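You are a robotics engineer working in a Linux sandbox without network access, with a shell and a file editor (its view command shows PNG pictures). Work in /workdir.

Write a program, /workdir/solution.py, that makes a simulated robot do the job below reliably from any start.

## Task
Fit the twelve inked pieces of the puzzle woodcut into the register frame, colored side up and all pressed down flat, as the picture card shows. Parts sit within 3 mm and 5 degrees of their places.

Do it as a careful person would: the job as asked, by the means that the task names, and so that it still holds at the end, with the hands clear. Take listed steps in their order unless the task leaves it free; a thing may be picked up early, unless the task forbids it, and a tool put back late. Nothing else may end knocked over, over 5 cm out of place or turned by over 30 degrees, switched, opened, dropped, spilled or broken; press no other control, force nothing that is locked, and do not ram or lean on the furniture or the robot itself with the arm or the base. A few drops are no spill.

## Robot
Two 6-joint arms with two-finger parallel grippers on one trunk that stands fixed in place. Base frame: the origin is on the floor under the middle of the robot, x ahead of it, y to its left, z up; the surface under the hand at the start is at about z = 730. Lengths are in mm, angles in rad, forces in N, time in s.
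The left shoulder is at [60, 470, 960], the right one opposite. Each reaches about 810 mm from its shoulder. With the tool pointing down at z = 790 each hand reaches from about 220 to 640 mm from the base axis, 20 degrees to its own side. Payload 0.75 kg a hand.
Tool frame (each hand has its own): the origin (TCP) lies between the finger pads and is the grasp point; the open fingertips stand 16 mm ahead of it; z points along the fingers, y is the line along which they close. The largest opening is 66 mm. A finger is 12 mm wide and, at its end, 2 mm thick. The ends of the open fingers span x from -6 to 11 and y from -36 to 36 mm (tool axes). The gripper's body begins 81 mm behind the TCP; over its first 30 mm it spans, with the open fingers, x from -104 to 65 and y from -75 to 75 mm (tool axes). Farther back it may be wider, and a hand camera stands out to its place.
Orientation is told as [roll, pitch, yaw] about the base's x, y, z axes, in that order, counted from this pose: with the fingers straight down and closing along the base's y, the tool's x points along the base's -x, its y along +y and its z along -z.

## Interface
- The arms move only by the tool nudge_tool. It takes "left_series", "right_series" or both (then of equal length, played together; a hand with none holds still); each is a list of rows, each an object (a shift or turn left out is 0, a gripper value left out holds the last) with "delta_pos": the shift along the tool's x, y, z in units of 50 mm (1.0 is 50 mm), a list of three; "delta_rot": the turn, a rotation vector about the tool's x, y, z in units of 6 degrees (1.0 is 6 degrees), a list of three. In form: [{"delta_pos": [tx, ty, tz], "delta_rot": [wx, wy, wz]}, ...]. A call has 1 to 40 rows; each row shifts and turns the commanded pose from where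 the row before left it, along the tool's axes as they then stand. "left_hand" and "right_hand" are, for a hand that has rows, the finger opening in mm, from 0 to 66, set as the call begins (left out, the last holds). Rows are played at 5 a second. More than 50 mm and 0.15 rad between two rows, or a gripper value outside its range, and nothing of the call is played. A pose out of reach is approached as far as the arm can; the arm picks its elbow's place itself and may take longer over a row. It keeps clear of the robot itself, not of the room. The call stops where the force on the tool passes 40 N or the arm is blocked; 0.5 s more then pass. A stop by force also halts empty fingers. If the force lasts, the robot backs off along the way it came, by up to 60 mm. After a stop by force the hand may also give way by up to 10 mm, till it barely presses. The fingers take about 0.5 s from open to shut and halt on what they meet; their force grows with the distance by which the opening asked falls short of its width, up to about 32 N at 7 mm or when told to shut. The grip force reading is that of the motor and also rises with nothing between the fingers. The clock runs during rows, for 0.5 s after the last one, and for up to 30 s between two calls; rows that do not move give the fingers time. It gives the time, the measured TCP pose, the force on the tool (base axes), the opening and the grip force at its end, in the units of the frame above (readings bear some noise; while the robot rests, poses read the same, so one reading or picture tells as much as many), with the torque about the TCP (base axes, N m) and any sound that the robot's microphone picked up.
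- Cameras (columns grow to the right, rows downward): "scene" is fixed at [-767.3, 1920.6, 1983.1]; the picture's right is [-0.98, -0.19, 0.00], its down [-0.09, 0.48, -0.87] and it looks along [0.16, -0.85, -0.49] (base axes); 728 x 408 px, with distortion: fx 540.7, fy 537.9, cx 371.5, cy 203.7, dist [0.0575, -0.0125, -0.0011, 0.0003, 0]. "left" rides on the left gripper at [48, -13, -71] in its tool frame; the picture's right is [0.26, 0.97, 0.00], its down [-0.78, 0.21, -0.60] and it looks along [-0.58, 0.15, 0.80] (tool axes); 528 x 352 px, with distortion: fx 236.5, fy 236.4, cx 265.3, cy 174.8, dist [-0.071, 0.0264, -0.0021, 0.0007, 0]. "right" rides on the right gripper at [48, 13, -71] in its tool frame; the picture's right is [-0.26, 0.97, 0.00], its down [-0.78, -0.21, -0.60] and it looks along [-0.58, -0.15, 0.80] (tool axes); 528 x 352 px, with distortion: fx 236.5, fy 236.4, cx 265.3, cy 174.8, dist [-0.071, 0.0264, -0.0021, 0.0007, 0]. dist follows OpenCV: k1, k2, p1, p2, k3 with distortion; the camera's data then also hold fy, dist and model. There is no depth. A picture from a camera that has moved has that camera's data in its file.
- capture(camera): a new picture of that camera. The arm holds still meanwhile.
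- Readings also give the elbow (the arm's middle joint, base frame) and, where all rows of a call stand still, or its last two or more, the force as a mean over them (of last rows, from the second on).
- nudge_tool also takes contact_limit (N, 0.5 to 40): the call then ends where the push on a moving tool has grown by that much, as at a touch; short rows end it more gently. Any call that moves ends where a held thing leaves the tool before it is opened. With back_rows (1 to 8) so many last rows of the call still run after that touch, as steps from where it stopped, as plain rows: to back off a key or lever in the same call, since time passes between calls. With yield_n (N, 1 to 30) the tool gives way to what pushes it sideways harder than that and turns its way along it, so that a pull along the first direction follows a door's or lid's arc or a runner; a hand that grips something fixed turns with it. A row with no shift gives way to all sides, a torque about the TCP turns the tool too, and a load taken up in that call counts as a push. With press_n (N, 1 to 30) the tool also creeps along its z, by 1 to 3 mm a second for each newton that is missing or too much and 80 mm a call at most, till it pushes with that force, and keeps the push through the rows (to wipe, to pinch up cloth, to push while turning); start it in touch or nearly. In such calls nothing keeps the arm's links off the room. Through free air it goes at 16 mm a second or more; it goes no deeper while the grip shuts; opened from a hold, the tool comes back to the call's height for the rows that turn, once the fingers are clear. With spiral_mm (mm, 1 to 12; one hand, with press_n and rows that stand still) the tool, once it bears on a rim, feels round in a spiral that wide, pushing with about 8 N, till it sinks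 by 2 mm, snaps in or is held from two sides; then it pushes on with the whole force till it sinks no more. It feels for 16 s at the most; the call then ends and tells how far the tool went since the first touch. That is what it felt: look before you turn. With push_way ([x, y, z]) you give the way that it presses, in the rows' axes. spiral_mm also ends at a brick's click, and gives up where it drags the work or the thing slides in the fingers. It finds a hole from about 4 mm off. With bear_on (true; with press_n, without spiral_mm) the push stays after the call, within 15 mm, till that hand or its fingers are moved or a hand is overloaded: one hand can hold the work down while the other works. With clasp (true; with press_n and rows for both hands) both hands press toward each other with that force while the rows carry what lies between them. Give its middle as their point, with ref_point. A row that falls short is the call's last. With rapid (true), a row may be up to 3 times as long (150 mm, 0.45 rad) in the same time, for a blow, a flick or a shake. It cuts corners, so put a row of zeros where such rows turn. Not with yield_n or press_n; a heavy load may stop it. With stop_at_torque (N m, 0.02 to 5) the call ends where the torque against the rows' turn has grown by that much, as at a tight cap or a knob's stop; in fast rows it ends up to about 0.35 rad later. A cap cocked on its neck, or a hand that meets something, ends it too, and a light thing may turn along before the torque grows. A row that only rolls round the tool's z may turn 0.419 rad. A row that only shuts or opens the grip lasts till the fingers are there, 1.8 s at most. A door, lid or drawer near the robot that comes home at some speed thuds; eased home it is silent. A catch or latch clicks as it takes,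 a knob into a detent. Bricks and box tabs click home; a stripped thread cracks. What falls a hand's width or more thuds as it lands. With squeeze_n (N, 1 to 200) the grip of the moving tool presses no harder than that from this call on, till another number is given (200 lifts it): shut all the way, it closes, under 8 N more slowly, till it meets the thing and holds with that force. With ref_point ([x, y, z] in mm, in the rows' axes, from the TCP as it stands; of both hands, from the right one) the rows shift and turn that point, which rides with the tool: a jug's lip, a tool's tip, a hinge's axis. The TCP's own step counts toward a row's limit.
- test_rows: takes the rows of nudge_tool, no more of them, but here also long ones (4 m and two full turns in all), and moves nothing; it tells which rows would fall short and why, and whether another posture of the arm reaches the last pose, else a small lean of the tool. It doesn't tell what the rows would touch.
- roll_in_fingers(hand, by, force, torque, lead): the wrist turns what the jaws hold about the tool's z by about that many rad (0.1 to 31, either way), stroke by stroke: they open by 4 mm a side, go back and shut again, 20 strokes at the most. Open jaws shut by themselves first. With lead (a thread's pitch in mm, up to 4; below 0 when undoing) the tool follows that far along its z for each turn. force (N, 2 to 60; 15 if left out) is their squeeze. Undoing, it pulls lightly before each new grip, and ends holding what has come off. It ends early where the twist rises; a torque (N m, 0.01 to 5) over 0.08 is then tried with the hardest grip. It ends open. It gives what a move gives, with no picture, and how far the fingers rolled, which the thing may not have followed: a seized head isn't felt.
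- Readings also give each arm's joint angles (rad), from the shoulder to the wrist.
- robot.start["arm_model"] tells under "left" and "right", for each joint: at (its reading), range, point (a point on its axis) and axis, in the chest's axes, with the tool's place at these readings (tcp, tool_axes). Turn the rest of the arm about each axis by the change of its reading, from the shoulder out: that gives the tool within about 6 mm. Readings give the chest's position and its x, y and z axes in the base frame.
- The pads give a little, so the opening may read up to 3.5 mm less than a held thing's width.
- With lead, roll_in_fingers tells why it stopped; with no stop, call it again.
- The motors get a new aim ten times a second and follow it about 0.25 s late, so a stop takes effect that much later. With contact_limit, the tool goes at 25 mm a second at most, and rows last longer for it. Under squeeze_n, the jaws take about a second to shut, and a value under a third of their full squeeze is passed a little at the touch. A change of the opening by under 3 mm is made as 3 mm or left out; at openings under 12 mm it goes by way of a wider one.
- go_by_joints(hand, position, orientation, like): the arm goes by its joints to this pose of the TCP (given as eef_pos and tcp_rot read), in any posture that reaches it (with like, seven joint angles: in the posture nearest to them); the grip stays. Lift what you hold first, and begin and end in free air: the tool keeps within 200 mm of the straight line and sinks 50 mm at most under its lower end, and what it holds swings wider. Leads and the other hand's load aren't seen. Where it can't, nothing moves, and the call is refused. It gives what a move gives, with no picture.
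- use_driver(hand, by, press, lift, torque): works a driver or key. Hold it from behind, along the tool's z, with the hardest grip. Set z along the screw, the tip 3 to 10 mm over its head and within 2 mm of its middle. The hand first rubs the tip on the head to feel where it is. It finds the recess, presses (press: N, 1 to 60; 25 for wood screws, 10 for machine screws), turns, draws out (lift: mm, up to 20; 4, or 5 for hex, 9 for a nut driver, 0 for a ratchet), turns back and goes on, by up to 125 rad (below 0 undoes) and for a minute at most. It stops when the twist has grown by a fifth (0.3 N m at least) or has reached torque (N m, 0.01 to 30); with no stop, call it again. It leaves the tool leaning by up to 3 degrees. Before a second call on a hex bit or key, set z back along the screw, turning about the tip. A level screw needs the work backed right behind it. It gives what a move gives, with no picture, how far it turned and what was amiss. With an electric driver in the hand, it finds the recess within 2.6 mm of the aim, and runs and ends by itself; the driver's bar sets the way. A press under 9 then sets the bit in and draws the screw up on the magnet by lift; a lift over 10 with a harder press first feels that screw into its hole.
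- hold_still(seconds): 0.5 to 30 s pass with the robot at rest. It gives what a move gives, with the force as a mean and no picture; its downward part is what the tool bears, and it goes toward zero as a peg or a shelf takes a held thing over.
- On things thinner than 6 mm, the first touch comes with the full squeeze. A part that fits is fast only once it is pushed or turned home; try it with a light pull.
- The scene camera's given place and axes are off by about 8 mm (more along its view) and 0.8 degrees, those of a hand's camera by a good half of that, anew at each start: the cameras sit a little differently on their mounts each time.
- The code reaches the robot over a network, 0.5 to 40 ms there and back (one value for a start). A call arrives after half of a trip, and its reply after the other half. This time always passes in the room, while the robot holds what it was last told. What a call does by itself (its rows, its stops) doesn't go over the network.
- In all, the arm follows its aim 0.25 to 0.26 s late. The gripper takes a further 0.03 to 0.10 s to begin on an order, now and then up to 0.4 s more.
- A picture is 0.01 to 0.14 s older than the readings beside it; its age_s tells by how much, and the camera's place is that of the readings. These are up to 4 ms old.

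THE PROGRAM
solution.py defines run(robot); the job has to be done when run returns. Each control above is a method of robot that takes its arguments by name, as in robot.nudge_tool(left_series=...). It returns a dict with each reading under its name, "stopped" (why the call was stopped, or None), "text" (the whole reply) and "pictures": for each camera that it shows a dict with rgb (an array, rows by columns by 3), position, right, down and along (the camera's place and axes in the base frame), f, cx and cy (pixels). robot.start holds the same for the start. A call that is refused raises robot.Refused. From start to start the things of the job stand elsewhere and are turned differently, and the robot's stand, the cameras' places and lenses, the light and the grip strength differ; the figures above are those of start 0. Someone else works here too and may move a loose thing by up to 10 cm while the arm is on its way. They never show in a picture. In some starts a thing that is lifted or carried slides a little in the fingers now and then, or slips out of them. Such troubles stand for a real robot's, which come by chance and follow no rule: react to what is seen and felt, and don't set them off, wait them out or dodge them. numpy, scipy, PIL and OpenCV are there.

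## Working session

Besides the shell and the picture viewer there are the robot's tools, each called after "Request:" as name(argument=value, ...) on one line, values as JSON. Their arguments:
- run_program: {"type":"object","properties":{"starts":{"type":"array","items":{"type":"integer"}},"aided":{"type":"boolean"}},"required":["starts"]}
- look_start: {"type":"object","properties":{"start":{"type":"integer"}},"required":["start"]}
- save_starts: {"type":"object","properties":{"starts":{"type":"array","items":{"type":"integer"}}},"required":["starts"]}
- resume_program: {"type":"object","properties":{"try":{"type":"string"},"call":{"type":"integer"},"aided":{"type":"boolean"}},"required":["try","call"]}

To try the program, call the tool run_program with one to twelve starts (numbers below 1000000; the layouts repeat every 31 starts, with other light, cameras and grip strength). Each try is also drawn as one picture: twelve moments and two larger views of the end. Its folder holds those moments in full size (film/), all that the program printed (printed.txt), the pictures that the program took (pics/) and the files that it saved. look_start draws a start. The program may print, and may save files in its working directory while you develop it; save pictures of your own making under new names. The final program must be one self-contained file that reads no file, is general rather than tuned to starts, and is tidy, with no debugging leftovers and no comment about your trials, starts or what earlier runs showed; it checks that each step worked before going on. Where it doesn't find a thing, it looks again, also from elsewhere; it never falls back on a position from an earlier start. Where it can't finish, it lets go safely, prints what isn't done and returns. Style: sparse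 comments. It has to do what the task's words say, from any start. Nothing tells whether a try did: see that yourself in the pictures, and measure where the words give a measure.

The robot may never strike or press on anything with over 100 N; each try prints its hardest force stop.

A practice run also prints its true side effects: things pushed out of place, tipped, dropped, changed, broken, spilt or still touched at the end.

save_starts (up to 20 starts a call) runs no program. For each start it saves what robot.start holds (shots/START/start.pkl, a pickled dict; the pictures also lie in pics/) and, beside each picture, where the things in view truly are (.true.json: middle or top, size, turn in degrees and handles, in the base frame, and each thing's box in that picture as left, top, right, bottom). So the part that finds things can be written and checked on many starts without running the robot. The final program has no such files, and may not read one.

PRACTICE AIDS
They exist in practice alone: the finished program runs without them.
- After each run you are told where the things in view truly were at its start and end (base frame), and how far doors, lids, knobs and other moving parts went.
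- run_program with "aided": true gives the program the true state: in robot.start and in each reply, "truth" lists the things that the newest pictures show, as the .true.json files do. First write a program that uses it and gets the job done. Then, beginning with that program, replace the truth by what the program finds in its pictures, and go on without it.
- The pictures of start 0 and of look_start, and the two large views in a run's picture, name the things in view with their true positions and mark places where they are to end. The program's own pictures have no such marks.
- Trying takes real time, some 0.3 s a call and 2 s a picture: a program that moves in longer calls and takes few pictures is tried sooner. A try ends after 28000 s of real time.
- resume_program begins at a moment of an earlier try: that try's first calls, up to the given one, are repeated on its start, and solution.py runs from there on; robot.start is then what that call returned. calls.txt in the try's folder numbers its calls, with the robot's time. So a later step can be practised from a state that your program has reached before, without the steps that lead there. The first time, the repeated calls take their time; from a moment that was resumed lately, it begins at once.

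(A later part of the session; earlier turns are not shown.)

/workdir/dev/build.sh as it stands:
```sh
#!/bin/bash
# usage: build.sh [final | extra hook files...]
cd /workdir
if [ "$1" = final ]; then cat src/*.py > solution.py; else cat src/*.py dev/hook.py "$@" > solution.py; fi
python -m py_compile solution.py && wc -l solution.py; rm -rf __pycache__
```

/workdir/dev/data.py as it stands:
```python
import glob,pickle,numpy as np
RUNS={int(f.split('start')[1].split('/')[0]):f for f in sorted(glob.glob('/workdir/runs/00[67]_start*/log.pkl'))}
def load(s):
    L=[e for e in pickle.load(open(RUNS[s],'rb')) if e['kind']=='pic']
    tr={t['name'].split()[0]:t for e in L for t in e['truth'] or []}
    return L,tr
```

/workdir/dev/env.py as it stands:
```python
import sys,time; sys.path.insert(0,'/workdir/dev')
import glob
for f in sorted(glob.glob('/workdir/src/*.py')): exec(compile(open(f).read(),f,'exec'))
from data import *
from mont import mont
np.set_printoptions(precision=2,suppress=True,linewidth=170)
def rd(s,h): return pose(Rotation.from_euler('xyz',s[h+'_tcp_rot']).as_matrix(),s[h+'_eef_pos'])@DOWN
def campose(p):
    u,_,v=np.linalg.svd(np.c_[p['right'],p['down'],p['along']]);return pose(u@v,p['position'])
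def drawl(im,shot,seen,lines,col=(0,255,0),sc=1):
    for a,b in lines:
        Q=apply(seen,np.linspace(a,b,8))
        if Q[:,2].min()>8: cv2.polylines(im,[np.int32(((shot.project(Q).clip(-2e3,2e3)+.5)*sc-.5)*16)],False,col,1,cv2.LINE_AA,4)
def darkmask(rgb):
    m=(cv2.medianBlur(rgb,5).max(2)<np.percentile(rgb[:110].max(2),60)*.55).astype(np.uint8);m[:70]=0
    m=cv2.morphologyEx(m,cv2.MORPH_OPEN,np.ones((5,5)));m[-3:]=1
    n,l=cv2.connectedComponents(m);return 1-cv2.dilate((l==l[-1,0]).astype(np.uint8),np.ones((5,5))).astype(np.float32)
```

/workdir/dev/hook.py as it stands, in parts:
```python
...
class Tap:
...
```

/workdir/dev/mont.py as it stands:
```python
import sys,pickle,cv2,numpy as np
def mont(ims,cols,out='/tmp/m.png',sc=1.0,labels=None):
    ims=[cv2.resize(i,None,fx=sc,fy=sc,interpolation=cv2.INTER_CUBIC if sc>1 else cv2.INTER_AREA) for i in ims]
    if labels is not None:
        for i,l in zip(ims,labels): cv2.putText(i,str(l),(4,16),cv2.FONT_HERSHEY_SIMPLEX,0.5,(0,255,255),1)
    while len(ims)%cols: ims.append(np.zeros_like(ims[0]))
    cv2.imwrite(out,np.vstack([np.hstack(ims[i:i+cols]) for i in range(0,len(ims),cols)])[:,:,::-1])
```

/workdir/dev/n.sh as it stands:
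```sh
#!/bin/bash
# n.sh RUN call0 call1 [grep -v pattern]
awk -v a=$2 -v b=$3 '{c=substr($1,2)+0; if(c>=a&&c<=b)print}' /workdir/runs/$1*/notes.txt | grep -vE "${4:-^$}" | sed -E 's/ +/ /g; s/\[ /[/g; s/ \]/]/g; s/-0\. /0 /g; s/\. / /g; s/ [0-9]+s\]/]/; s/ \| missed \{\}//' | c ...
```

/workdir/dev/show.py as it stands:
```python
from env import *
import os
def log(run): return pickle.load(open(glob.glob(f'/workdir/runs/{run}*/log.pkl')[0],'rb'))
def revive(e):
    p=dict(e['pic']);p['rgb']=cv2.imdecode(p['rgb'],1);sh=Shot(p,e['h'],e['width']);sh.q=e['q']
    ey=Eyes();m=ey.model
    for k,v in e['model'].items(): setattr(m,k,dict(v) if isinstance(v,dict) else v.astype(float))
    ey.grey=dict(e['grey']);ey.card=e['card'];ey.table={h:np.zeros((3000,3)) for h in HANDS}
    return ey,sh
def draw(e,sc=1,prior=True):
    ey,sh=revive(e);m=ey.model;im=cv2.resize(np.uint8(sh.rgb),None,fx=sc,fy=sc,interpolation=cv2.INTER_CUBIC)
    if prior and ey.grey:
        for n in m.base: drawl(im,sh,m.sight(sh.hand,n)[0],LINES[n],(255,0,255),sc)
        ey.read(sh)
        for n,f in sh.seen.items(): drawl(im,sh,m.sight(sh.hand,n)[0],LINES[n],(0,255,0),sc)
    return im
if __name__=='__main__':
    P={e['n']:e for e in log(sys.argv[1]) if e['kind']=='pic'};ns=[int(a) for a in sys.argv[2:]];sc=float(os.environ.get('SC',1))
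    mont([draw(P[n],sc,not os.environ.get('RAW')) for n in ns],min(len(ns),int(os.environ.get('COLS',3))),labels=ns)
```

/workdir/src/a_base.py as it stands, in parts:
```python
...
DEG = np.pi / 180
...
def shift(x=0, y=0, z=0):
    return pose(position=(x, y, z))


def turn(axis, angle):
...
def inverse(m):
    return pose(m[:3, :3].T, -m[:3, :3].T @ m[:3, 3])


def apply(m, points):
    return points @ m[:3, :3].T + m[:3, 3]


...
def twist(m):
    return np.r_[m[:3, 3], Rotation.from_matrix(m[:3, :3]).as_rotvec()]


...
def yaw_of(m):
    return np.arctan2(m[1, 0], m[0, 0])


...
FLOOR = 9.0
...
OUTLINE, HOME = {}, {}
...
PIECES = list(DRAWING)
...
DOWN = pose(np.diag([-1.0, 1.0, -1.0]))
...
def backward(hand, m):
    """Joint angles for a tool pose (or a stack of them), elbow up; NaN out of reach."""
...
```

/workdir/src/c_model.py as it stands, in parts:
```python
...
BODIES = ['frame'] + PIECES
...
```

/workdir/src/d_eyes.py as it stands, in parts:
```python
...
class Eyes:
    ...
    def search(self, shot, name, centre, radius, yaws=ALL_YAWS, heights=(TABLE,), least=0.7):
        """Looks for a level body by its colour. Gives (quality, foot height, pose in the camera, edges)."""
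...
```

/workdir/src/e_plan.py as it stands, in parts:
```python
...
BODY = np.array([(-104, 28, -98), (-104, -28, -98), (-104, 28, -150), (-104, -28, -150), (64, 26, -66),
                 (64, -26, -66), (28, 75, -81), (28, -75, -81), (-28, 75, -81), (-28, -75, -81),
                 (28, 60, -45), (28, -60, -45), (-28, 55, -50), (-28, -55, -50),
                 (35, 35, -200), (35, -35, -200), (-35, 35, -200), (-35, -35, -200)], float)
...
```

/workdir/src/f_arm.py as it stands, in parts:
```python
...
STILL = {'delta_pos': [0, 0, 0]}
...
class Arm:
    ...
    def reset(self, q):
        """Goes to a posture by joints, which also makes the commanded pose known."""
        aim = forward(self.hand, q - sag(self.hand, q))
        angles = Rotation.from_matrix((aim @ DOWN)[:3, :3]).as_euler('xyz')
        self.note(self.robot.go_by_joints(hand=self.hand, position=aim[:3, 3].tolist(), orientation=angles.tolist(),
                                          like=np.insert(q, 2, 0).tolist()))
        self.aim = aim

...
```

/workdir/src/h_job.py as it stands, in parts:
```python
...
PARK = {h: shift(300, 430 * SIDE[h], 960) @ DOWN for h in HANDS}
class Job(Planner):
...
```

```bash
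cd /workdir; grep '!!' runs/015_start4/notes.txt | cut -c1-330 | awk '{k=$4$5$6$7$8$9; if(!(k in s)){s[k]=1; print}}' | head -12; grep -c '!!' runs/015_start4/notes.txt runs/015_start3/notes.txt; cd dev; python - <<'E'
from show import *
L=log('015_start4')
e=[e for e in L if e['kind']=='play'][100]
print(e['s']['text']); print(list(e['s']))
for e in L:
    if e['kind']=='play' and 'reach' in e['s']['text']:
        print(e['call'],e['h'],e['q'],e['path'][-1],backward(e['h'],e['aim']));print(e['s']['text'][:700]);break
E
```

```text
[137 p47 233s] !! stopped in row 17 (right hand): the held thing left the tool; the commanded pose is now the measured one []
[440 p144 694s] !! stopped in row 7 (right hand): the held thing left the tool; the commanded pose is now the measured one []
[495 p158 780s] !! stopped in row 7 (left hand): the held thing left the tool; the commanded pose is now the measured one []
[704 p221 1091s] !! None ["right hand out of reach, approached as far as the arm can: row 2 (row 2: the arm would meet the robot's body; short by 3.0 mm and 0.0 rad)"]
runs/015_start4/notes.txt:5
runs/015_start3/notes.txt:0
clock: 330.2
left_eef_pos: [340.7, 351.2, 801.0]
left_tcp_rot: [-0.032, 0.22, 1.088]
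left_ft_force: [0.8, 0.0, 2.1]
left_ft_torque: [0.04, 0.13, -0.02]
left_grip_width: 66.0
left_grip_force: 0.1
left_joint angles: [0.257, 0.237, 0.0, 2.272, 0.356, 0.684, 1.063]
left_elbow: [184.1, 437.0, 1238.0]
right_eef_pos: [310.2, -422.1, 963.8]
right_tcp_rot: [0.053, -0.066, -0.054]
right_ft_force: [4.5, 0.6, 0.2]
right_ft_torque: [0.04, 0.03, -0.02]
right_grip_width: 0.0
right_grip_force: 16.6
right_joint angles: [0.161, -0.339, 0.0, 2.248, 0.04, 1.157, 0.197]
right_elbow: [17.2, -476.9, 1263.2]
left joints allow a turn about the tool's z of: [4.014, -1.92]
chest position: [-0.2, 0.0, 960.1]
chest axes: [[1.0, 0.0, 0.0], [0.0, 1.0, 0.0], [0.0, 0.0, 1.0]]
['stopped', 'text', 'clock', 'left_eef_pos', 'left_tcp_rot', 'left_ft_force', 'left_ft_torque', 'left_grip_width', 'left_grip_force', 'left_joint angles', 'left_elbow', 'right_eef_pos', 'right_tcp_rot', 'right_ft_force', 'right_ft_torque', 'right_grip_width', 'right_grip_force', 'right_joint angles', 'right_elbow', "left joints allow a turn about the tool's z of", 'chest position', 'chest axes']
704 right [ 1.15  0.7   1.56 -0.32  0.73 -1.71] [ 1.16  0.72  1.55 -0.32  0.72 -1.69] [ 1.16  0.71  1.54 -0.33  0.72 -1.68]
clock: 1090.6
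left_eef_pos: [302.7, 431.4, 964.2]
left_tcp_rot: [-0.033, -0.015, -0.05]
left_ft_force: [2.2, -1.2, -0.2]
left_ft_torque: [0.02, -0.12, 0.01]
left_grip_width: 0.0
left_grip_force: 16.5
left_joint angles: [0.131, -0.332, 0.0, 2.239, 0.035, 1.216, 0.068]
left_elbow: [18.9, 474.8, 1262.9]
right_eef_pos: [302.2, -24.2, 768.8]
right_tcp_rot: [-0.096, 0.258, 3.07]
right_ft_force: [-1.1, -0.4, 1.4]
right_ft_torque: [-0.12, 0.05, -0.05]
right_grip_width: 55.1
right_grip_force: 0.1
right_joint angles: [1.155, 0.7, 0.0, 1.559, -0.318, 0.726, -1.707]
right_elbow: [156.0, -252.0, 1151.1]
right hand out of reach, approached as far as the arm can: row 2 (row 2: the arm would meet the robot'
```

```bash
cd /workdir; cat > dev/x_body.py <<'E'

def run(robot):
    import re
    job = Job(Tap(robot)); h = 'right'; arm = job.arms[h]; out = []
    job.arms['left'].reset(backward('left', PARK['left']))
    arm.reset(backward(h, shift(380, -200, 860) @ DOWN))
    for y, z in ((60, 765), (-30, 765), (-130, 765), (-230, 765), (-350, 765), (-470, 765), (-30, 900), (-200, 900)):
        for yaw in (0, 90, 180, 270):
            for lean in (0, 25, -25):
                P = [shift(x, y, z) @ turn(1, -lean * DEG) @ turn(2, (yaw + (20 if y > -200 else 0)) * DEG) @ DOWN for x in np.arange(400, 60, -10)]
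                last, rows = arm.aim, []
                for m in P:
                    s = twist(inverse(last) @ m); last = m
                    rows.append({'delta_pos': (s[:3] / 50).tolist(), 'delta_rot': (s[3:] / DEG / 6).tolist()})
                try: r = robot.test_rows(right_series=rows)
                except robot.Refused as e: r = {'text': 'REFUSED ' + str(e)}
                out.append((y, z, yaw, lean, P, r['text']))
    pickle.dump(out, open('body.pkl', 'wb')); print(out[7][-1][:900])
E
dev/build.sh dev/x_body.py
```

```text
1871 solution.py
```

Request:
run_program(starts=[3])

```text
start 3: the program ran to its end; ended at 6 s after 98 calls; force stops 0; side effects: none; picture: runs/019_start3/film.png
truly, at the start (base frame, mm): grey woodcut piece middle [473.0, 137.0, 739.0], turned -139.0 degrees; blue woodcut piece middle [337.0, 325.0, 739.0], turned 87.0 degrees; teal woodcut piece middle [560.0, -59.0, 739.0], turned 159.0 degrees; green woodcut piece middle [376.0, -310.0, 739.0], turned -168.0 degrees; brown woodcut piece middle [405.0, -228.0, 739.0], turned 7.0 degrees; yellow woodcut piece middle [355.0, 172.0, 739.0], turned 80.0 degrees; white woodcut piece middle [433.0, -155.0, 739.0], turned 73.0 degrees; pink woodcut piece middle [490.0, -333.0, 739.0], turned -71.0 degrees; red woodcut piece middle [564.0, 93.0, 739.0], turned -168.0 degrees; black woodcut piece middle [309.0, -128.0, 739.0], turned 169.0 degrees; purple woodcut piece middle [248.0, 48.0, 739.0], turned -65.0 degrees; orange woodcut piece middle [466.0, 309.0, 739.0], turned -149.0 degrees; picture card middle [779.0, -55.0, 863.0], turned -96.0 degrees
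truly, at the end (base frame, mm): grey woodcut piece middle [473.0, 137.0, 739.0], turned -139.0 degrees; blue woodcut piece middle [337.0, 325.0, 739.0], turned 87.0 degrees; teal woodcut piece middle [560.0, -59.0, 739.0], turned 159.0 degrees; green woodcut piece middle [376.0, -310.0, 739.0], turned -168.0 degrees; brown woodcut piece middle [405.0, -228.0, 739.0], turned 7.0 degrees; yellow woodcut piece middle [355.0, 172.0, 739.0], turned 80.0 degrees; white woodcut piece middle [433.0, -155.0, 739.0], turned 73.0 degrees; pink woodcut piece middle [490.0, -333.0, 739.0], turned -71.0 degrees; red woodcut piece middle [564.0, 93.0, 739.0], turned -168.0 degrees; black woodcut piece middle [309.0, -128.0, 739.0], turned 169.0 degrees; purple woodcut piece middle [248.0, 48.0, 739.0], turned -65.0 degrees; orange woodcut piece middle [466.0, 309.0, 739.0], turned -149.0 degrees; scrap tray middle [350.0, 510.0, 745.0], turned -90.0 degrees; knurled end nut middle [550.0, 610.0, 738.0], turned -90.0 degrees; roller spindle middle [380.0, 800.0, 846.0], turned -90.0 degrees; picture card middle [779.0, -55.0, 863.0], turned -96.0 degrees
right hand would fall short: row 1, 2, 3, 4, 5, 6, 7, 8, 9, 10, 11, 12, 13, 14, 15, 16, 17, 18, 19, 20, 21, 22, 23, 24, 25, 26, 27, 28, 29, 30, 31, 32, 33, 34 (row 1: joint 6 at its end (1 is at the shoulder); short by 87.0 mm and 0.89 rad; no clear posture reaches the last pose from here)
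```

```bash
cd /workdir/dev; python - <<'E'
from env import *
import re
D=pickle.load(open('../runs/019_start3/body.pkl','rb'))
for y,z,yaw,lean,P,t in D:
    m=re.search(r'\(row (\d+): ([^;]*);',t)
    if m and 'joint' not in m[2] and int(m[1])>1:
        i=int(m[1])-1;T=P[i];B=apply(T,BODY);q=backward('right',T);w=apply(T,np.array([0,0,-200.]))
        k=np.hypot(B[:,0],B[:,1]).argmin()
        print(y,z,yaw,lean,'x',T[0,3],m[2][-22:],'near',B[k].round(),round(np.hypot(*B[k,:2])),'minx',B[:,0].min().round(),'wrist',w.round())
print(Counter(re.search(r'\(row (\d+): ([^;]*);',t)[2] if '(row' in t else t for *_,t in D))
E
```

```text
60 765 0 25 x 260.0  meet the robot's body near [135.  81. 927.] 157 minx 135.0 wrist [175.  60. 946.]
60 765 90 25 x 280.0  meet the robot's body near [155.  81. 927.] 175 minx 155.0 wrist [195.  60. 946.]
60 765 270 25 x 280.0  meet the robot's body near [155.  81. 927.] 175 minx 155.0 wrist [195.  60. 946.]
-30 765 0 0 x 220.0  meet the robot's body near [151. -27. 831.] 153 minx 151.0 wrist [220. -30. 965.]
-30 765 0 25 x 260.0  meet the robot's body near [135.  -9. 927.] 135 minx 135.0 wrist [175. -30. 946.]
-30 765 90 0 x 240.0  meet the robot's body near [160. -29. 846.] 163 minx 160.0 wrist [240. -30. 965.]
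-30 765 90 25 x 280.0  meet the robot's body near [155.  -9. 927.] 155 minx 155.0 wrist [195. -30. 946.]
-30 765 270 0 x 240.0  meet the robot's body near [160. -29. 846.] 163 minx 160.0 wrist [240. -30. 965.]
-30 765 270 25 x 280.0  meet the robot's body near [155.  -9. 927.] 155 minx 155.0 wrist [195. -30. 946.]
-130 765 0 0 x 220.0  meet the robot's body near [168. -69. 846.] 182 minx 151.0 wrist [ 220. -130.  965.]
-130 765 0 25 x 260.0  meet the robot's body near [ 135. -109.  927.] 173 minx 135.0 wrist [ 175. -130.  946.]
-130 765 0 -25 x 190.0  meet the robot's body near [167. -83. 826.] 186 minx 155.0 wrist [ 275. -130.  946.]
-130 765 90 0 x 240.0  meet the robot's body near [178. -42. 863.] 183 minx 160.0 wrist [ 240. -130.  965.]
-130 765 90 25 x 280.0  meet the robot's body near [161. -42. 875.] 166 minx 155.0 wrist [ 195. -130.  946.]
-130 765 90 -25 x 210.0  meet the robot's body near [195. -42. 880.] 200 minx 172.0 wrist [ 295. -130.  946.]
-130 765 270 0 x 240.0  meet the robot's body near [ 160. -129.  846.] 206 minx 160.0 wrist [ 240. -130.  965.]
-130 765 270 25 x 280.0  meet the robot's body near [ 155. -109.  927.] 189 minx 155.0 wrist [ 195. -130.  946.]
-130 765 270 -25 x 210.0  meet the robot's body near [ 169. -124.  834.] 210 minx 169.0 wrist [ 295. -130.  946.]
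-230 765 0 0 x 230.0  meet the robot's body near [ 202. -155.  846.] 255 minx 166.0 wrist [ 230. -230.  965.]
-230 765 0 25 x 260.0  meet the robot's body near [ 144. -195.  931.] 242 minx 144.0 wrist [ 175. -230.  946.]
-230 765 0 -25 x 180.0  meet the robot's body near [ 174. -170.  818.] 243 minx 150.0 wrist [ 265. -230.  946.]
-230 765 90 0 x 230.0  meet the robot's body near [ 202. -126.  863.] 238 minx 155.0 wrist [ 230. -230.  965.]
-230 765 90 25 x 280.0  meet the robot's body near [ 191. -126.  889.] 229 minx 164.0 wrist [ 195. -230.  946.]
-230 765 90 -25 x 210.0  meet the robot's body near [ 226. -126.  866.] 259 minx 175.0 wrist [ 295. -230.  946.]
-230 765 180 0 x 200.0  meet the robot's body near [  96. -202.  863.] 224 minx 96.0 wrist [ 200. -230.  965.]
-230 765 180 -25 x 180.0  meet the robot's body near [ 127. -202.  898.] 239 minx 127.0 wrist [ 265. -230.  946.]
-230 765 270 0 x 230.0  meet the robot's body near [ 155. -202.  846.] 255 minx 155.0 wrist [ 230. -230.  965.]
-230 765 270 -25 x 210.0  meet the robot's body near [ 175. -202.  831.] 267 minx 175.0 wrist [ 295. -230.  946.]
-350 765 0 0 x 220.0  meet the robot's body near [ 192. -275.  846.] 335 minx 156.0 wrist [ 220. -350.  965.]
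-350 765 0 25 x 260.0  meet the robot's body near [ 200. -275.  827.] 340 minx 144.0 wrist [ 175. -350.  946.]
-350 765 0 -25 x 180.0  meet the robot's body near [ 189. -275.  850.] 334 minx 150.0 wrist [ 265. -350.  946.]
-350 765 90 0 x 230.0  meet the robot's body near [ 202. -246.  863.] 318 minx 155.0 wrist [ 230. -350.  965.]
-350 765 90 25 x 280.0  meet the robot's body near [ 191. -246.  889.] 312 minx 164.0 wrist [ 195. -350.  946.]
-350 765 90 -25 x 210.0  meet the robot's body near [ 226. -246.  866.] 334 minx 175.0 wrist [ 295. -350.  946.]
-350 765 180 0 x 200.0  meet the robot's body near [ 172. -275.  846.] 324 minx 96.0 wrist [ 200. -350.  965.]
-350 765 180 -25 x 180.0  meet the robot's body near [ 189. -275.  850.] 334 minx 127.0 wrist [ 265. -350.  946.]
-350 765 270 0 x 230.0  meet the robot's body near [ 204. -286.  831.] 351 minx 155.0 wrist [ 230. -350.  965.]
-350 765 270 -25 x 210.0  meet the robot's body near [ 214. -286.  836.] 357 minx 175.0 wrist [ 295. -350.  946.]
-470 765 0 0 x 220.0  meet the robot's body near [ 192. -395.  846.] 439 minx 156.0 wrist [ 220. -470.  965.]
-470 765 0 -25 x 180.0  meet the robot's body near [ 189. -395.  850.] 438 minx 150.0 wrist [ 265. -470.  946.]
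-470 765 90 0 x 240.0  meet the robot's body near [ 212. -366.  863.] 423 minx 165.0 wrist [ 240. -470.  965.]
-470 765 90 -25 x 210.0  meet the robot's body near [ 226. -366.  866.] 430 minx 175.0 wrist [ 295. -470.  946.]
-470 765 180 25 x 330.0  meet the robot's body near [ 172. -442.  857.] 474 minx 172.0 wrist [ 245. -470.  946.]
-470 765 270 0 x 240.0  meet the robot's body near [ 214. -406.  831.] 459 minx 165.0 wrist [ 240. -470.  965.]
-470 765 270 25 x 280.0  meet the robot's body near [ 164. -435.  931.] 465 minx 164.0 wrist [ 195. -470.  946.]
-470 765 270 -25 x 210.0  meet the robot's body near [ 214. -406.  836.] 459 minx 175.0 wrist [ 295. -470.  946.]
Counter({"the arm would meet the robot's body": 46, 'joint 6 at its end (1 is at the shoulder)': 21, 'every row is in reach': 14, 'joint 2 at its end (1 is at the shoulder)': 10, 'the arm is stretched': 3, "the arm can't take that pose from this posture": 2})
```

```bash
cd /workdir; dev/n.sh 015_start3 274 282 'look|entry'; dev/n.sh 015_start3 158 164 'look|entry'; dev/n.sh 015_start3 141 146 'look|entry'; cd dev; cat t_play.py; python t_play.py 015_start3 279 279;python t_play.py 015_start3 161 161; python t_play.py 015_start3 143 143
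```

```text
[274 p96] slide by [-2 3.9 -7.4] err [0.5 0.2 1.2] F [-6.6, -6.9, 0.0]
[275 p97] hold purple change [0.1 0.2 0.1 0.2 0.1 -0.] off [-3.2 -1.5 26.4 0.1 0.2 0.1] true [472 12 774.] yaw -90.0 tilt 0
[276 p97] slide C by [-0.7 -0.1 -12.8] err [1.2 0.9 2.] F [2.2, 1.9, 1.1]
[277 p97] slide C by [-1.2 -0.9 -14.7] err [0.9 1.6 1.1] F [-6.8, -7.2, 0.3]
[278 p98] hold purple change [0 0.3 0 0.5 0.2 -0.1] off [-4.7 -1 1.9 0.7 0.5 0.] true [473 14 750.] yaw -90.0 tilt 1
[278 p98] SINK purple 0.8
[279 p98] slide C by [3.6 -7 -1.] err [-1.4 4.5 2.1] F [-3.9, -2.7, 1.5]
[280 p98] grip 56.5 -> 56.6 0.1
[281 p98] slide by [0 0 38.] err [0 1.2 -0.6] F [0.4, -0.2, -3.6]
[282 p99] RELEASED purple off [-3.3 -0.6 0.1 0 0 -1.5] true [473 13 748.] yaw -92.0 tilt 0
[282 p99] DRAG purple [3.3 -6.7 0.] off [-3.3 -0.6 0.1 0 0 -1.5]
[158 p62] slide C by [-1.3 0.1 -9.5] err [-0.7 -0.4 -2.3] F [-3.2, -5.2, 0.9]
[159 p62] slide C by [0.7 0.4 -1.4] err [-1 -0.4 -1.] F [-0.9, -0.6, 1.7]
[160 p63] hold green change [0.1 0.3 -0.2 -0.1 -0.4 -0.1] off [2.7 1.7 8.5 -0.3 -0.5 0.] true [410 38 757.] yaw -90.0 tilt 1
[160 p63] SINK green 9.793178733407444
[161 p63] slide C by [-4.1 2.1 1.2] err [1.3 -0.5 -0.7] F [5.4, 9.5, -2.6]
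[162 p63] grip 45.9 -> 45.8 0.1
[163 p63] slide by [0 0 38.] err [-0.3 -0.1 -0.6] F [0.5, 0.0, -3.5]
[164 p64] RELEASED green off [4.2 1.6 0 0 0 -2.1] true [410 36 748.] yaw -92.0 tilt 0
[141 p56] slide C by [1.4 0.6 -6.6] err [-0.4 -0.3 -0.4] F [-5.9, -5.2, 1.1]
[142 p57] hold teal change [-0.2 -0.3 0.1 0 0 0.] off [-1.2 3.4 6.7 0 0.2 0.] true [391 -71 754.] yaw -90.0 tilt 0
[142 p57] SINK teal 6.9822779561775405
[143 p57] slide C by [-2.9 -0.7 0.3] err [0.3 -0.9 -0.6] F [8.9, 7.7, -2.8]
[144 p57] grip 65.8 -> 65.9 0.0
[145 p57] slide by [0 0 38.] err [-0.1 -0.1 -1.1] F [0.3, -0.1, -2.9]
[146 p58] RELEASED teal off [-1.2 3.2 0.1 0 0 0.2] true [391 -71 748.] yaw -90.0 tilt 0
[146 p58] PLAN green right g 12 cost 1.4 w 35.0 lean 12 at [371.9 -309.7 730 0 0 -168.] stage None
from show import *
np.set_printoptions(precision=0,formatter={'float':lambda x:f'{x:4.0f}'})
L=[e for e in log(sys.argv[1]) if e['kind']=='play' and e['call']>=int(sys.argv[2]) and e['call']<=int(sys.argv[3])]
for e in L:
    h=e['h'];c=backward(h,e['aim']);print(e['call'],h[0],'want',(e['path'][-1]-e['start'])*1e3,'err',(e['q']-e['path'][-1])*1e3,'res',(e['q']-c-sag(h,e['q']))*1e3,'off',e['lead'][:,0]*1e3)
print(L[-1]['lead'].T*1e3)
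279 r want [ -14    4   -7    3   21   -9] err [   6   -3    2    4  -11    1] res [   8  -15    9    0  -10    4] off [  -0    3    1   -2    3   -0]
[[  -0    3    1   -2    3   -0]
 [   2   15    6    2    2    3]]
161 r want [   8  -15   27   -2  -24    9] err [  -2    5   -8   -0    5   -1] res [  -3   24  -16   -1    8   -1] off [   1    4   -2   -3    0    3]
[[   1    4   -2   -3    0    3]
 [   2   14    6    2    2    3]]
143 r want [   4  -10   20   -1   -8    3] err [  -1   -3    8   -1   -7   -3] res [  -3   16    1   -0   -3   -6] off [  -0    4   -2   -2    1    0]
[[  -0    4   -2   -2    1    0]
 [   1   15    6    3    3    3]]
```

```bash
cd /workdir/dev; export OMP_NUM_THREADS=1; python - <<'E'
from show import *
L=[e for e in log('015_start3') if e['kind']=='pic' and 'after' in e]
last={}
for e in L:
    A=e['after']
    for n in PIECES:
        if n in A and n not in e['model']['holder']:
            m=inverse(A['frame']@shift(*HOME[n],FLOOR))@A[n];o=np.r_[m[:3,3],yaw_of(m)/DEG]
            if np.hypot(*o[:2])<15:
                if n in last and np.abs(o-last[n]).max()>1.3:
                    s=slice(48+6*BODIES.index(n),54+6*BODIES.index(n));t=e['truth'].get(n)
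                    print(e['n'],n,last[n].round(1),o.round(1),'sd',np.sqrt(np.diag(e['model']['cov'])[s][:2]).round(1),t and t['centre'])
                last[n]=o
E
```

```text
78 teal [-0.6  2.3  0.   0.4] [0.8 3.3 0.  0.2] sd [2.1 2. ] [388.0, -73.0, 748.0]
78 green [ 3.5  2.1  0.  -2.1] [ 1.6  1.6  0.  -2.5] sd [2.2 2. ] [410.0, 39.0, 748.0]
83 teal [ 0.8  3.4  0.  -0. ] [0.5 0.2 0.1 0.2] sd [2.8 2.7] [388.0, -73.0, 748.0]
103 green [ 1.3  1.8  0.1 -2.3] [-0.4  3.   0.1 -2.3] sd [2.7 2.6] [412.0, 41.0, 748.0]
107 blue [-1.3 -0.5  0.1  0.2] [ 0.3 -5.2  0.1  0.2] sd [2.4 2.4] [373.0, -11.0, 752.0]
185 blue [ 0.7 -5.3  0.1  0.1] [ 1.3 -6.9  0.1 -0.7] sd [2.1 2.1] [373.0, -11.0, 752.0]
185 green [ 0.2  4.7  0.1 -1.5] [-0.3  3.2  0.1 -1.3] sd [2.9 2.8] [412.0, 41.0, 748.0]
187 purple [-0.2  0.4  0.1 -0.6] [1.6 0.7 0.1 0. ] sd [2.6 2.4] [475.0, 8.0, 748.0]
208 green [-0.3  3.3  0.1 -1.5] [-0.2  1.1  0.1  1. ] sd [2.2 2. ] [409.0, 40.0, 748.0]
209 blue [ 1.3 -6.8  0.1 -0.7] [ 1.6 -9.   0.1 -0.8] sd [2.1 2.1] [373.0, -11.0, 752.0]
237 blue [ 1.7 -9.   0.1 -0.7] [-0.5  1.3  0.1 -1.4] sd [3.  2.9] [376.0, -10.0, 748.0]
242 black [ 0.9  0.5  0.1 -0.4] [-7.3  6.2  0.1 -0.4] sd [2.5 2.4] [464.0, 63.0, 748.0]
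243 black [-7.3  6.2  0.1 -0.4] [ 0.4  0.7  0.1 -0.5] sd [2.  1.7] [464.0, 63.0, 748.0]
250 green [0.1 1.3 0.1 1.4] [-0.2 -0.3  0.1  0.2] sd [2.  1.8] [408.0, 41.0, 748.0]
267 grey [-0.6 -0.9  0.1  0.1] [-2.6  1.2  0.1  0.1] sd [2. 2.] [381.0, 53.0, 748.0]
268 blue [-0.2  0.2  0.1  0.4] [-2.3  1.4  0.1  0.4] sd [2. 2.] [375.0, -10.0, 748.0]
269 grey [-2.6  1.2  0.1  0.1] [-0.5 -0.8  0.1  0.1] sd [2.1 2. ] [381.0, 53.0, 748.0]
269 teal [ 0.9 -0.4  0.1  0. ] [0.2 1.3 0.1 0. ] sd [2. 2.] [387.0, -73.0, 748.0]
270 blue [-2.3  1.4  0.1  0.4] [-0.3  0.3  0.1  0.3] sd [2.1 2. ] [375.0, -10.0, 748.0]
270 teal [0.2 1.3 0.1 0. ] [ 0.9 -0.3  0.1  0.1] sd [2. 2.] [387.0, -73.0, 748.0]
270 green [-0.1 -0.7  0.1  0. ] [-1.4  2.1  0.1  0. ] sd [2.1 2. ] [408.0, 41.0, 748.0]
271 green [-1.4  2.1  0.1  0. ] [-0.3 -0.5  0.1  0.2] sd [2.1 2. ] [408.0, 41.0, 748.0]
273 yellow [ 1.   0.5  0.1 -0.1] [-0.6  2.7  0.1 -0. ] sd [2.1 2. ] [438.0, -74.0, 748.0]
275 yellow [-0.6  2.7  0.1 -0. ] [1.  0.6 0.1 0.1] sd [2.1 2. ] [438.0, -74.0, 748.0]
275 black [-0.2  0.3  0.1 -0.5] [-3.8  3.4  0.1 -0.5] sd [2.1 2. ] [464.0, 64.0, 748.0]
276 black [-3.8  3.4  0.1 -0.5] [-0.5  0.4  0.1  0.2] sd [2.1 2. ] [464.0, 64.0, 748.0]
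277 red [ 0.  -0.2  0.1  0.7] [-3.1  3.2  0.1  0.7] sd [2.1 1.9] [457.0, 46.0, 748.0]
278 pink [-0.  -0.7  0.1 -0.6] [-2.7  2.1  0.1 -0.6] sd [2.1 1.9] [443.0, 16.0, 748.0]
279 pink [-2.7  2.1  0.1 -0.6] [-1.1  0.2  0.1 -0.4] sd [2.1 1.9] [443.0, 16.0, 748.0]
279 red [-3.1  3.2  0.1  0.7] [-0.8  0.4  0.1  0.1] sd [2.2 2. ] [457.0, 47.0, 748.0]
```

```bash
cd /workdir/dev; export OMP_NUM_THREADS=1; python - <<'E'
from show import *
L=[e for e in log('015_start3') if e['kind']=='pic']
last=None
for e in L:
    t=e['truth'].get('blue')
    if t and e['n']>36 and (t['centre'],t['tilt'])!=last: last=(t['centre'],t['tilt']);print(e['n'],e['call'],last)
E
./n.sh 015_start3 186 200 'look|entry|travel' | cut -c1-150; SC=1 COLS=2 python show.py 015_start3 75 107
```

```text
37 96 ([374.0, -10.0, 748.0], 0)
42 111 ([374.0, -9.0, 748.0], 0)
58 146 ([374.0, -10.0, 748.0], 0)
75 200 ([373.0, -12.0, 752.0], 33)
83 227 ([373.0, -11.0, 752.0], 32)
93 263 ([373.0, -11.0, 752.0], 31)
211 563 ([375.0, -11.0, 748.0], 0)
234 628 ([374.0, -11.0, 748.0], 0)
237 640 ([376.0, -10.0, 748.0], 0)
249 683 ([375.0, -10.0, 748.0], 0)
[186 p70] slide C by [0.2 -0.1 -11.7] err [-1.2 0.3 -0.4] F [-3.4, -2.0, 1.3]
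[187 p70] grip 0 -> 29.8 32.8
[188 p70] slide by [0 0 40.] err [-1.4 0 0.4] F [-0.3, 1.1, -3.8]
[189 p71] hold brown change [1.1 0.7 0.2 -0.1 -0.1 -0.5] at [400.8 -225.1 770.6 0 0.1 7.] true [405 -227 780.] yaw 7.0 tilt 0
[191 p72] hold brown change [0.5 0.2 -0.1 -0.1 0.1 0.] off [-0.5 -0.8 30.4 -0.1 -0.2 0.2] true [396 -22 779.] yaw -90.0 tilt 0
[192 p72] slide by [6.8 -1.7 -5.4] err [0.3 0.1 0.7] F [-4.9, -6.3, 0.6]
[193 p73] hold brown change [-0.1 -0.1 0.1 0.5 0.4 0.] off [1 6.2 25.8 0.4 0.4 0.2] true [403 -24 774.] yaw -90.0 tilt 0
[194 p73] slide C by [-0.1 -0.2 -12.3] err [-0.7 0.5 0.3] F [-4.8, -5.8, 1.3]
[195 p73] slide C by [0.7 -0.5 -5.1] err [-0.3 0 -0.4] F [-1.5, -1.9, 1.0]
[196 p74] hold brown change [-0.1 0.2 0.3 0 0.4 -0.] off [1.1 5.9 8.6 -0.1 0.4 -0.] true [402 -24 757.] yaw -90.0 tilt 0
[196 p74] SINK brown 8.72486951358053
[197 p74] slide C by [-8.3 1.1 0.1] err [1.2 -0.7 0.9] F [6.8, 8.5, -2.9]
[198 p74] grip 41.8 -> 41.9 0.1
[199 p74] slide by [0 0 38.] err [-0.7 -0.2 -2.] F [0.4, -0.1, -3.8]
[200 p75] RELEASED brown off [1.6 1.2 0.1 0 0 -0.8] true [398 -25 748.] yaw -91.0 tilt 0
[200 p75] PLAN orange left g 64 cost 4.4 w 39.2 lean -32 at [458.1 311.4 730 0 0 -148.9] stage None
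```

View /tmp/m.png

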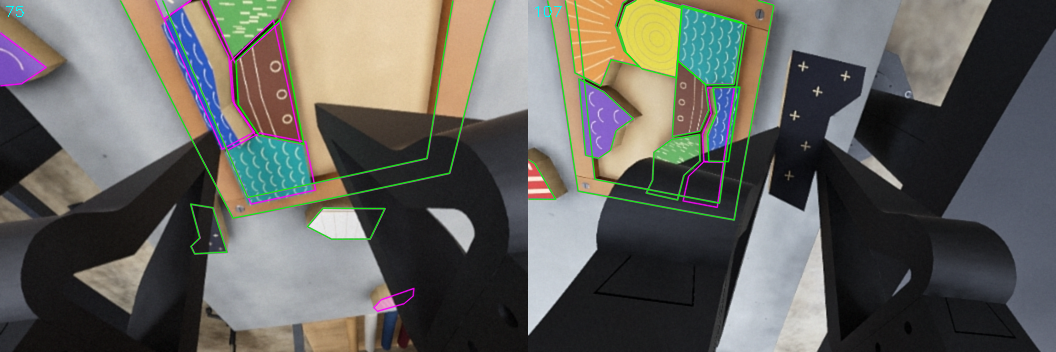

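```bash
cd /workdir; sed -n 194,201p runs/015_start3/calls.txt | cut -c1-200; cat > dev/x_res.py <<'E'

def run(robot):
    def show(k):
        r = robot.capture(camera='right')
        print(k, [(t['name'][:5], t['centre'], t['yaw'], t.get('tilt')) for t in r['truth'] if t['name'][:4] in ('blue', 'brow')], r.get('right_eef_pos'), r.get('right_grip_width'))
    show('packed')
    robot.nudge_tool(right_series=[STILL] * 3, right_hand=41.8); show('open')
E
dev/build.sh dev/x_res.py
```

```text
194 278.0 s nudge_tool
195 279.3 s nudge_tool
196 279.3 s capture
197 280.9 s nudge_tool
198 282.3 s nudge_tool
199 284.2 s nudge_tool
200 284.2 s capture
201 290.6 s nudge_tool
1860 solution.py
```

Request:
resume_program(try="015_start3", call=197, aided=true)

```text
start 3: the program ran to its end; ended at 282 s after 3 calls; force stops 0; side effects: pz wave is still touched; picture: runs/020_start3/film.png
truly, at the start (base frame, mm): grey woodcut piece middle [473.0, 137.0, 739.0], turned -139.0 degrees; blue woodcut piece middle [337.0, 325.0, 739.0], turned 87.0 degrees; teal woodcut piece middle [560.0, -59.0, 739.0], turned 159.0 degrees; green woodcut piece middle [376.0, -310.0, 739.0], turned -168.0 degrees; brown woodcut piece middle [405.0, -228.0, 739.0], turned 7.0 degrees; yellow woodcut piece middle [355.0, 172.0, 739.0], turned 80.0 degrees; white woodcut piece middle [433.0, -155.0, 739.0], turned 73.0 degrees; pink woodcut piece middle [490.0, -333.0, 739.0], turned -71.0 degrees; red woodcut piece middle [564.0, 93.0, 739.0], turned -168.0 degrees; black woodcut piece middle [309.0, -128.0, 739.0], turned 169.0 degrees; purple woodcut piece middle [248.0, 48.0, 739.0], turned -65.0 degrees; orange woodcut piece middle [466.0, 309.0, 739.0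], turned -149.0 degrees; picture card middle [779.0, -55.0, 863.0], turned -96.0 degrees
truly, at the end (base frame, mm): grey woodcut piece middle [381.0, 53.0, 748.0], turned -90.0 degrees; blue woodcut piece middle [372.0, -12.0, 753.0], turned -90.0 degrees; teal woodcut piece middle [388.0, -73.0, 748.0], turned -90.0 degrees; green woodcut piece middle [410.0, 39.0, 748.0], turned -92.0 degrees; brown woodcut piece middle [398.0, -25.0, 748.0], turned -91.0 degrees; yellow woodcut piece middle [355.0, 172.0, 739.0], turned 80.0 degrees; white woodcut piece middle [433.0, -155.0, 739.0], turned 73.0 degrees; pink woodcut piece middle [490.0, -333.0, 739.0], turned -71.0 degrees; red woodcut piece middle [564.0, 93.0, 739.0], turned -168.0 degrees; black woodcut piece middle [309.0, -128.0, 739.0], turned 169.0 degrees; purple woodcut piece middle [248.0, 48.0, 739.0], turned -65.0 degrees; orange woodcut piece middle [466.0, 309.0, 739.0], turned -149.0 degrees; scrap tray middle [350.0, 510.0, 745.0], turned -90.0 degrees; picture card middle [779.0, -55.0, 863.0], turned -96.0 degrees; knurled end nut middle [550.0, 610.0, 738.0], turned -90.0 degrees; roller spindle middle [380.0, 800.0, 846.0], turned -90.0 degrees
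packed [('blue ', [373.0, -11.0, 751.0], -90.0, 16), ('brown', [396.0, -24.0, 757.0], -90.0, 1)] None None
open [('blue ', [372.0, -12.0, 753.0], -90.0, 34), ('brown', [398.0, -25.0, 748.0], -91.0, 0)] None None
```

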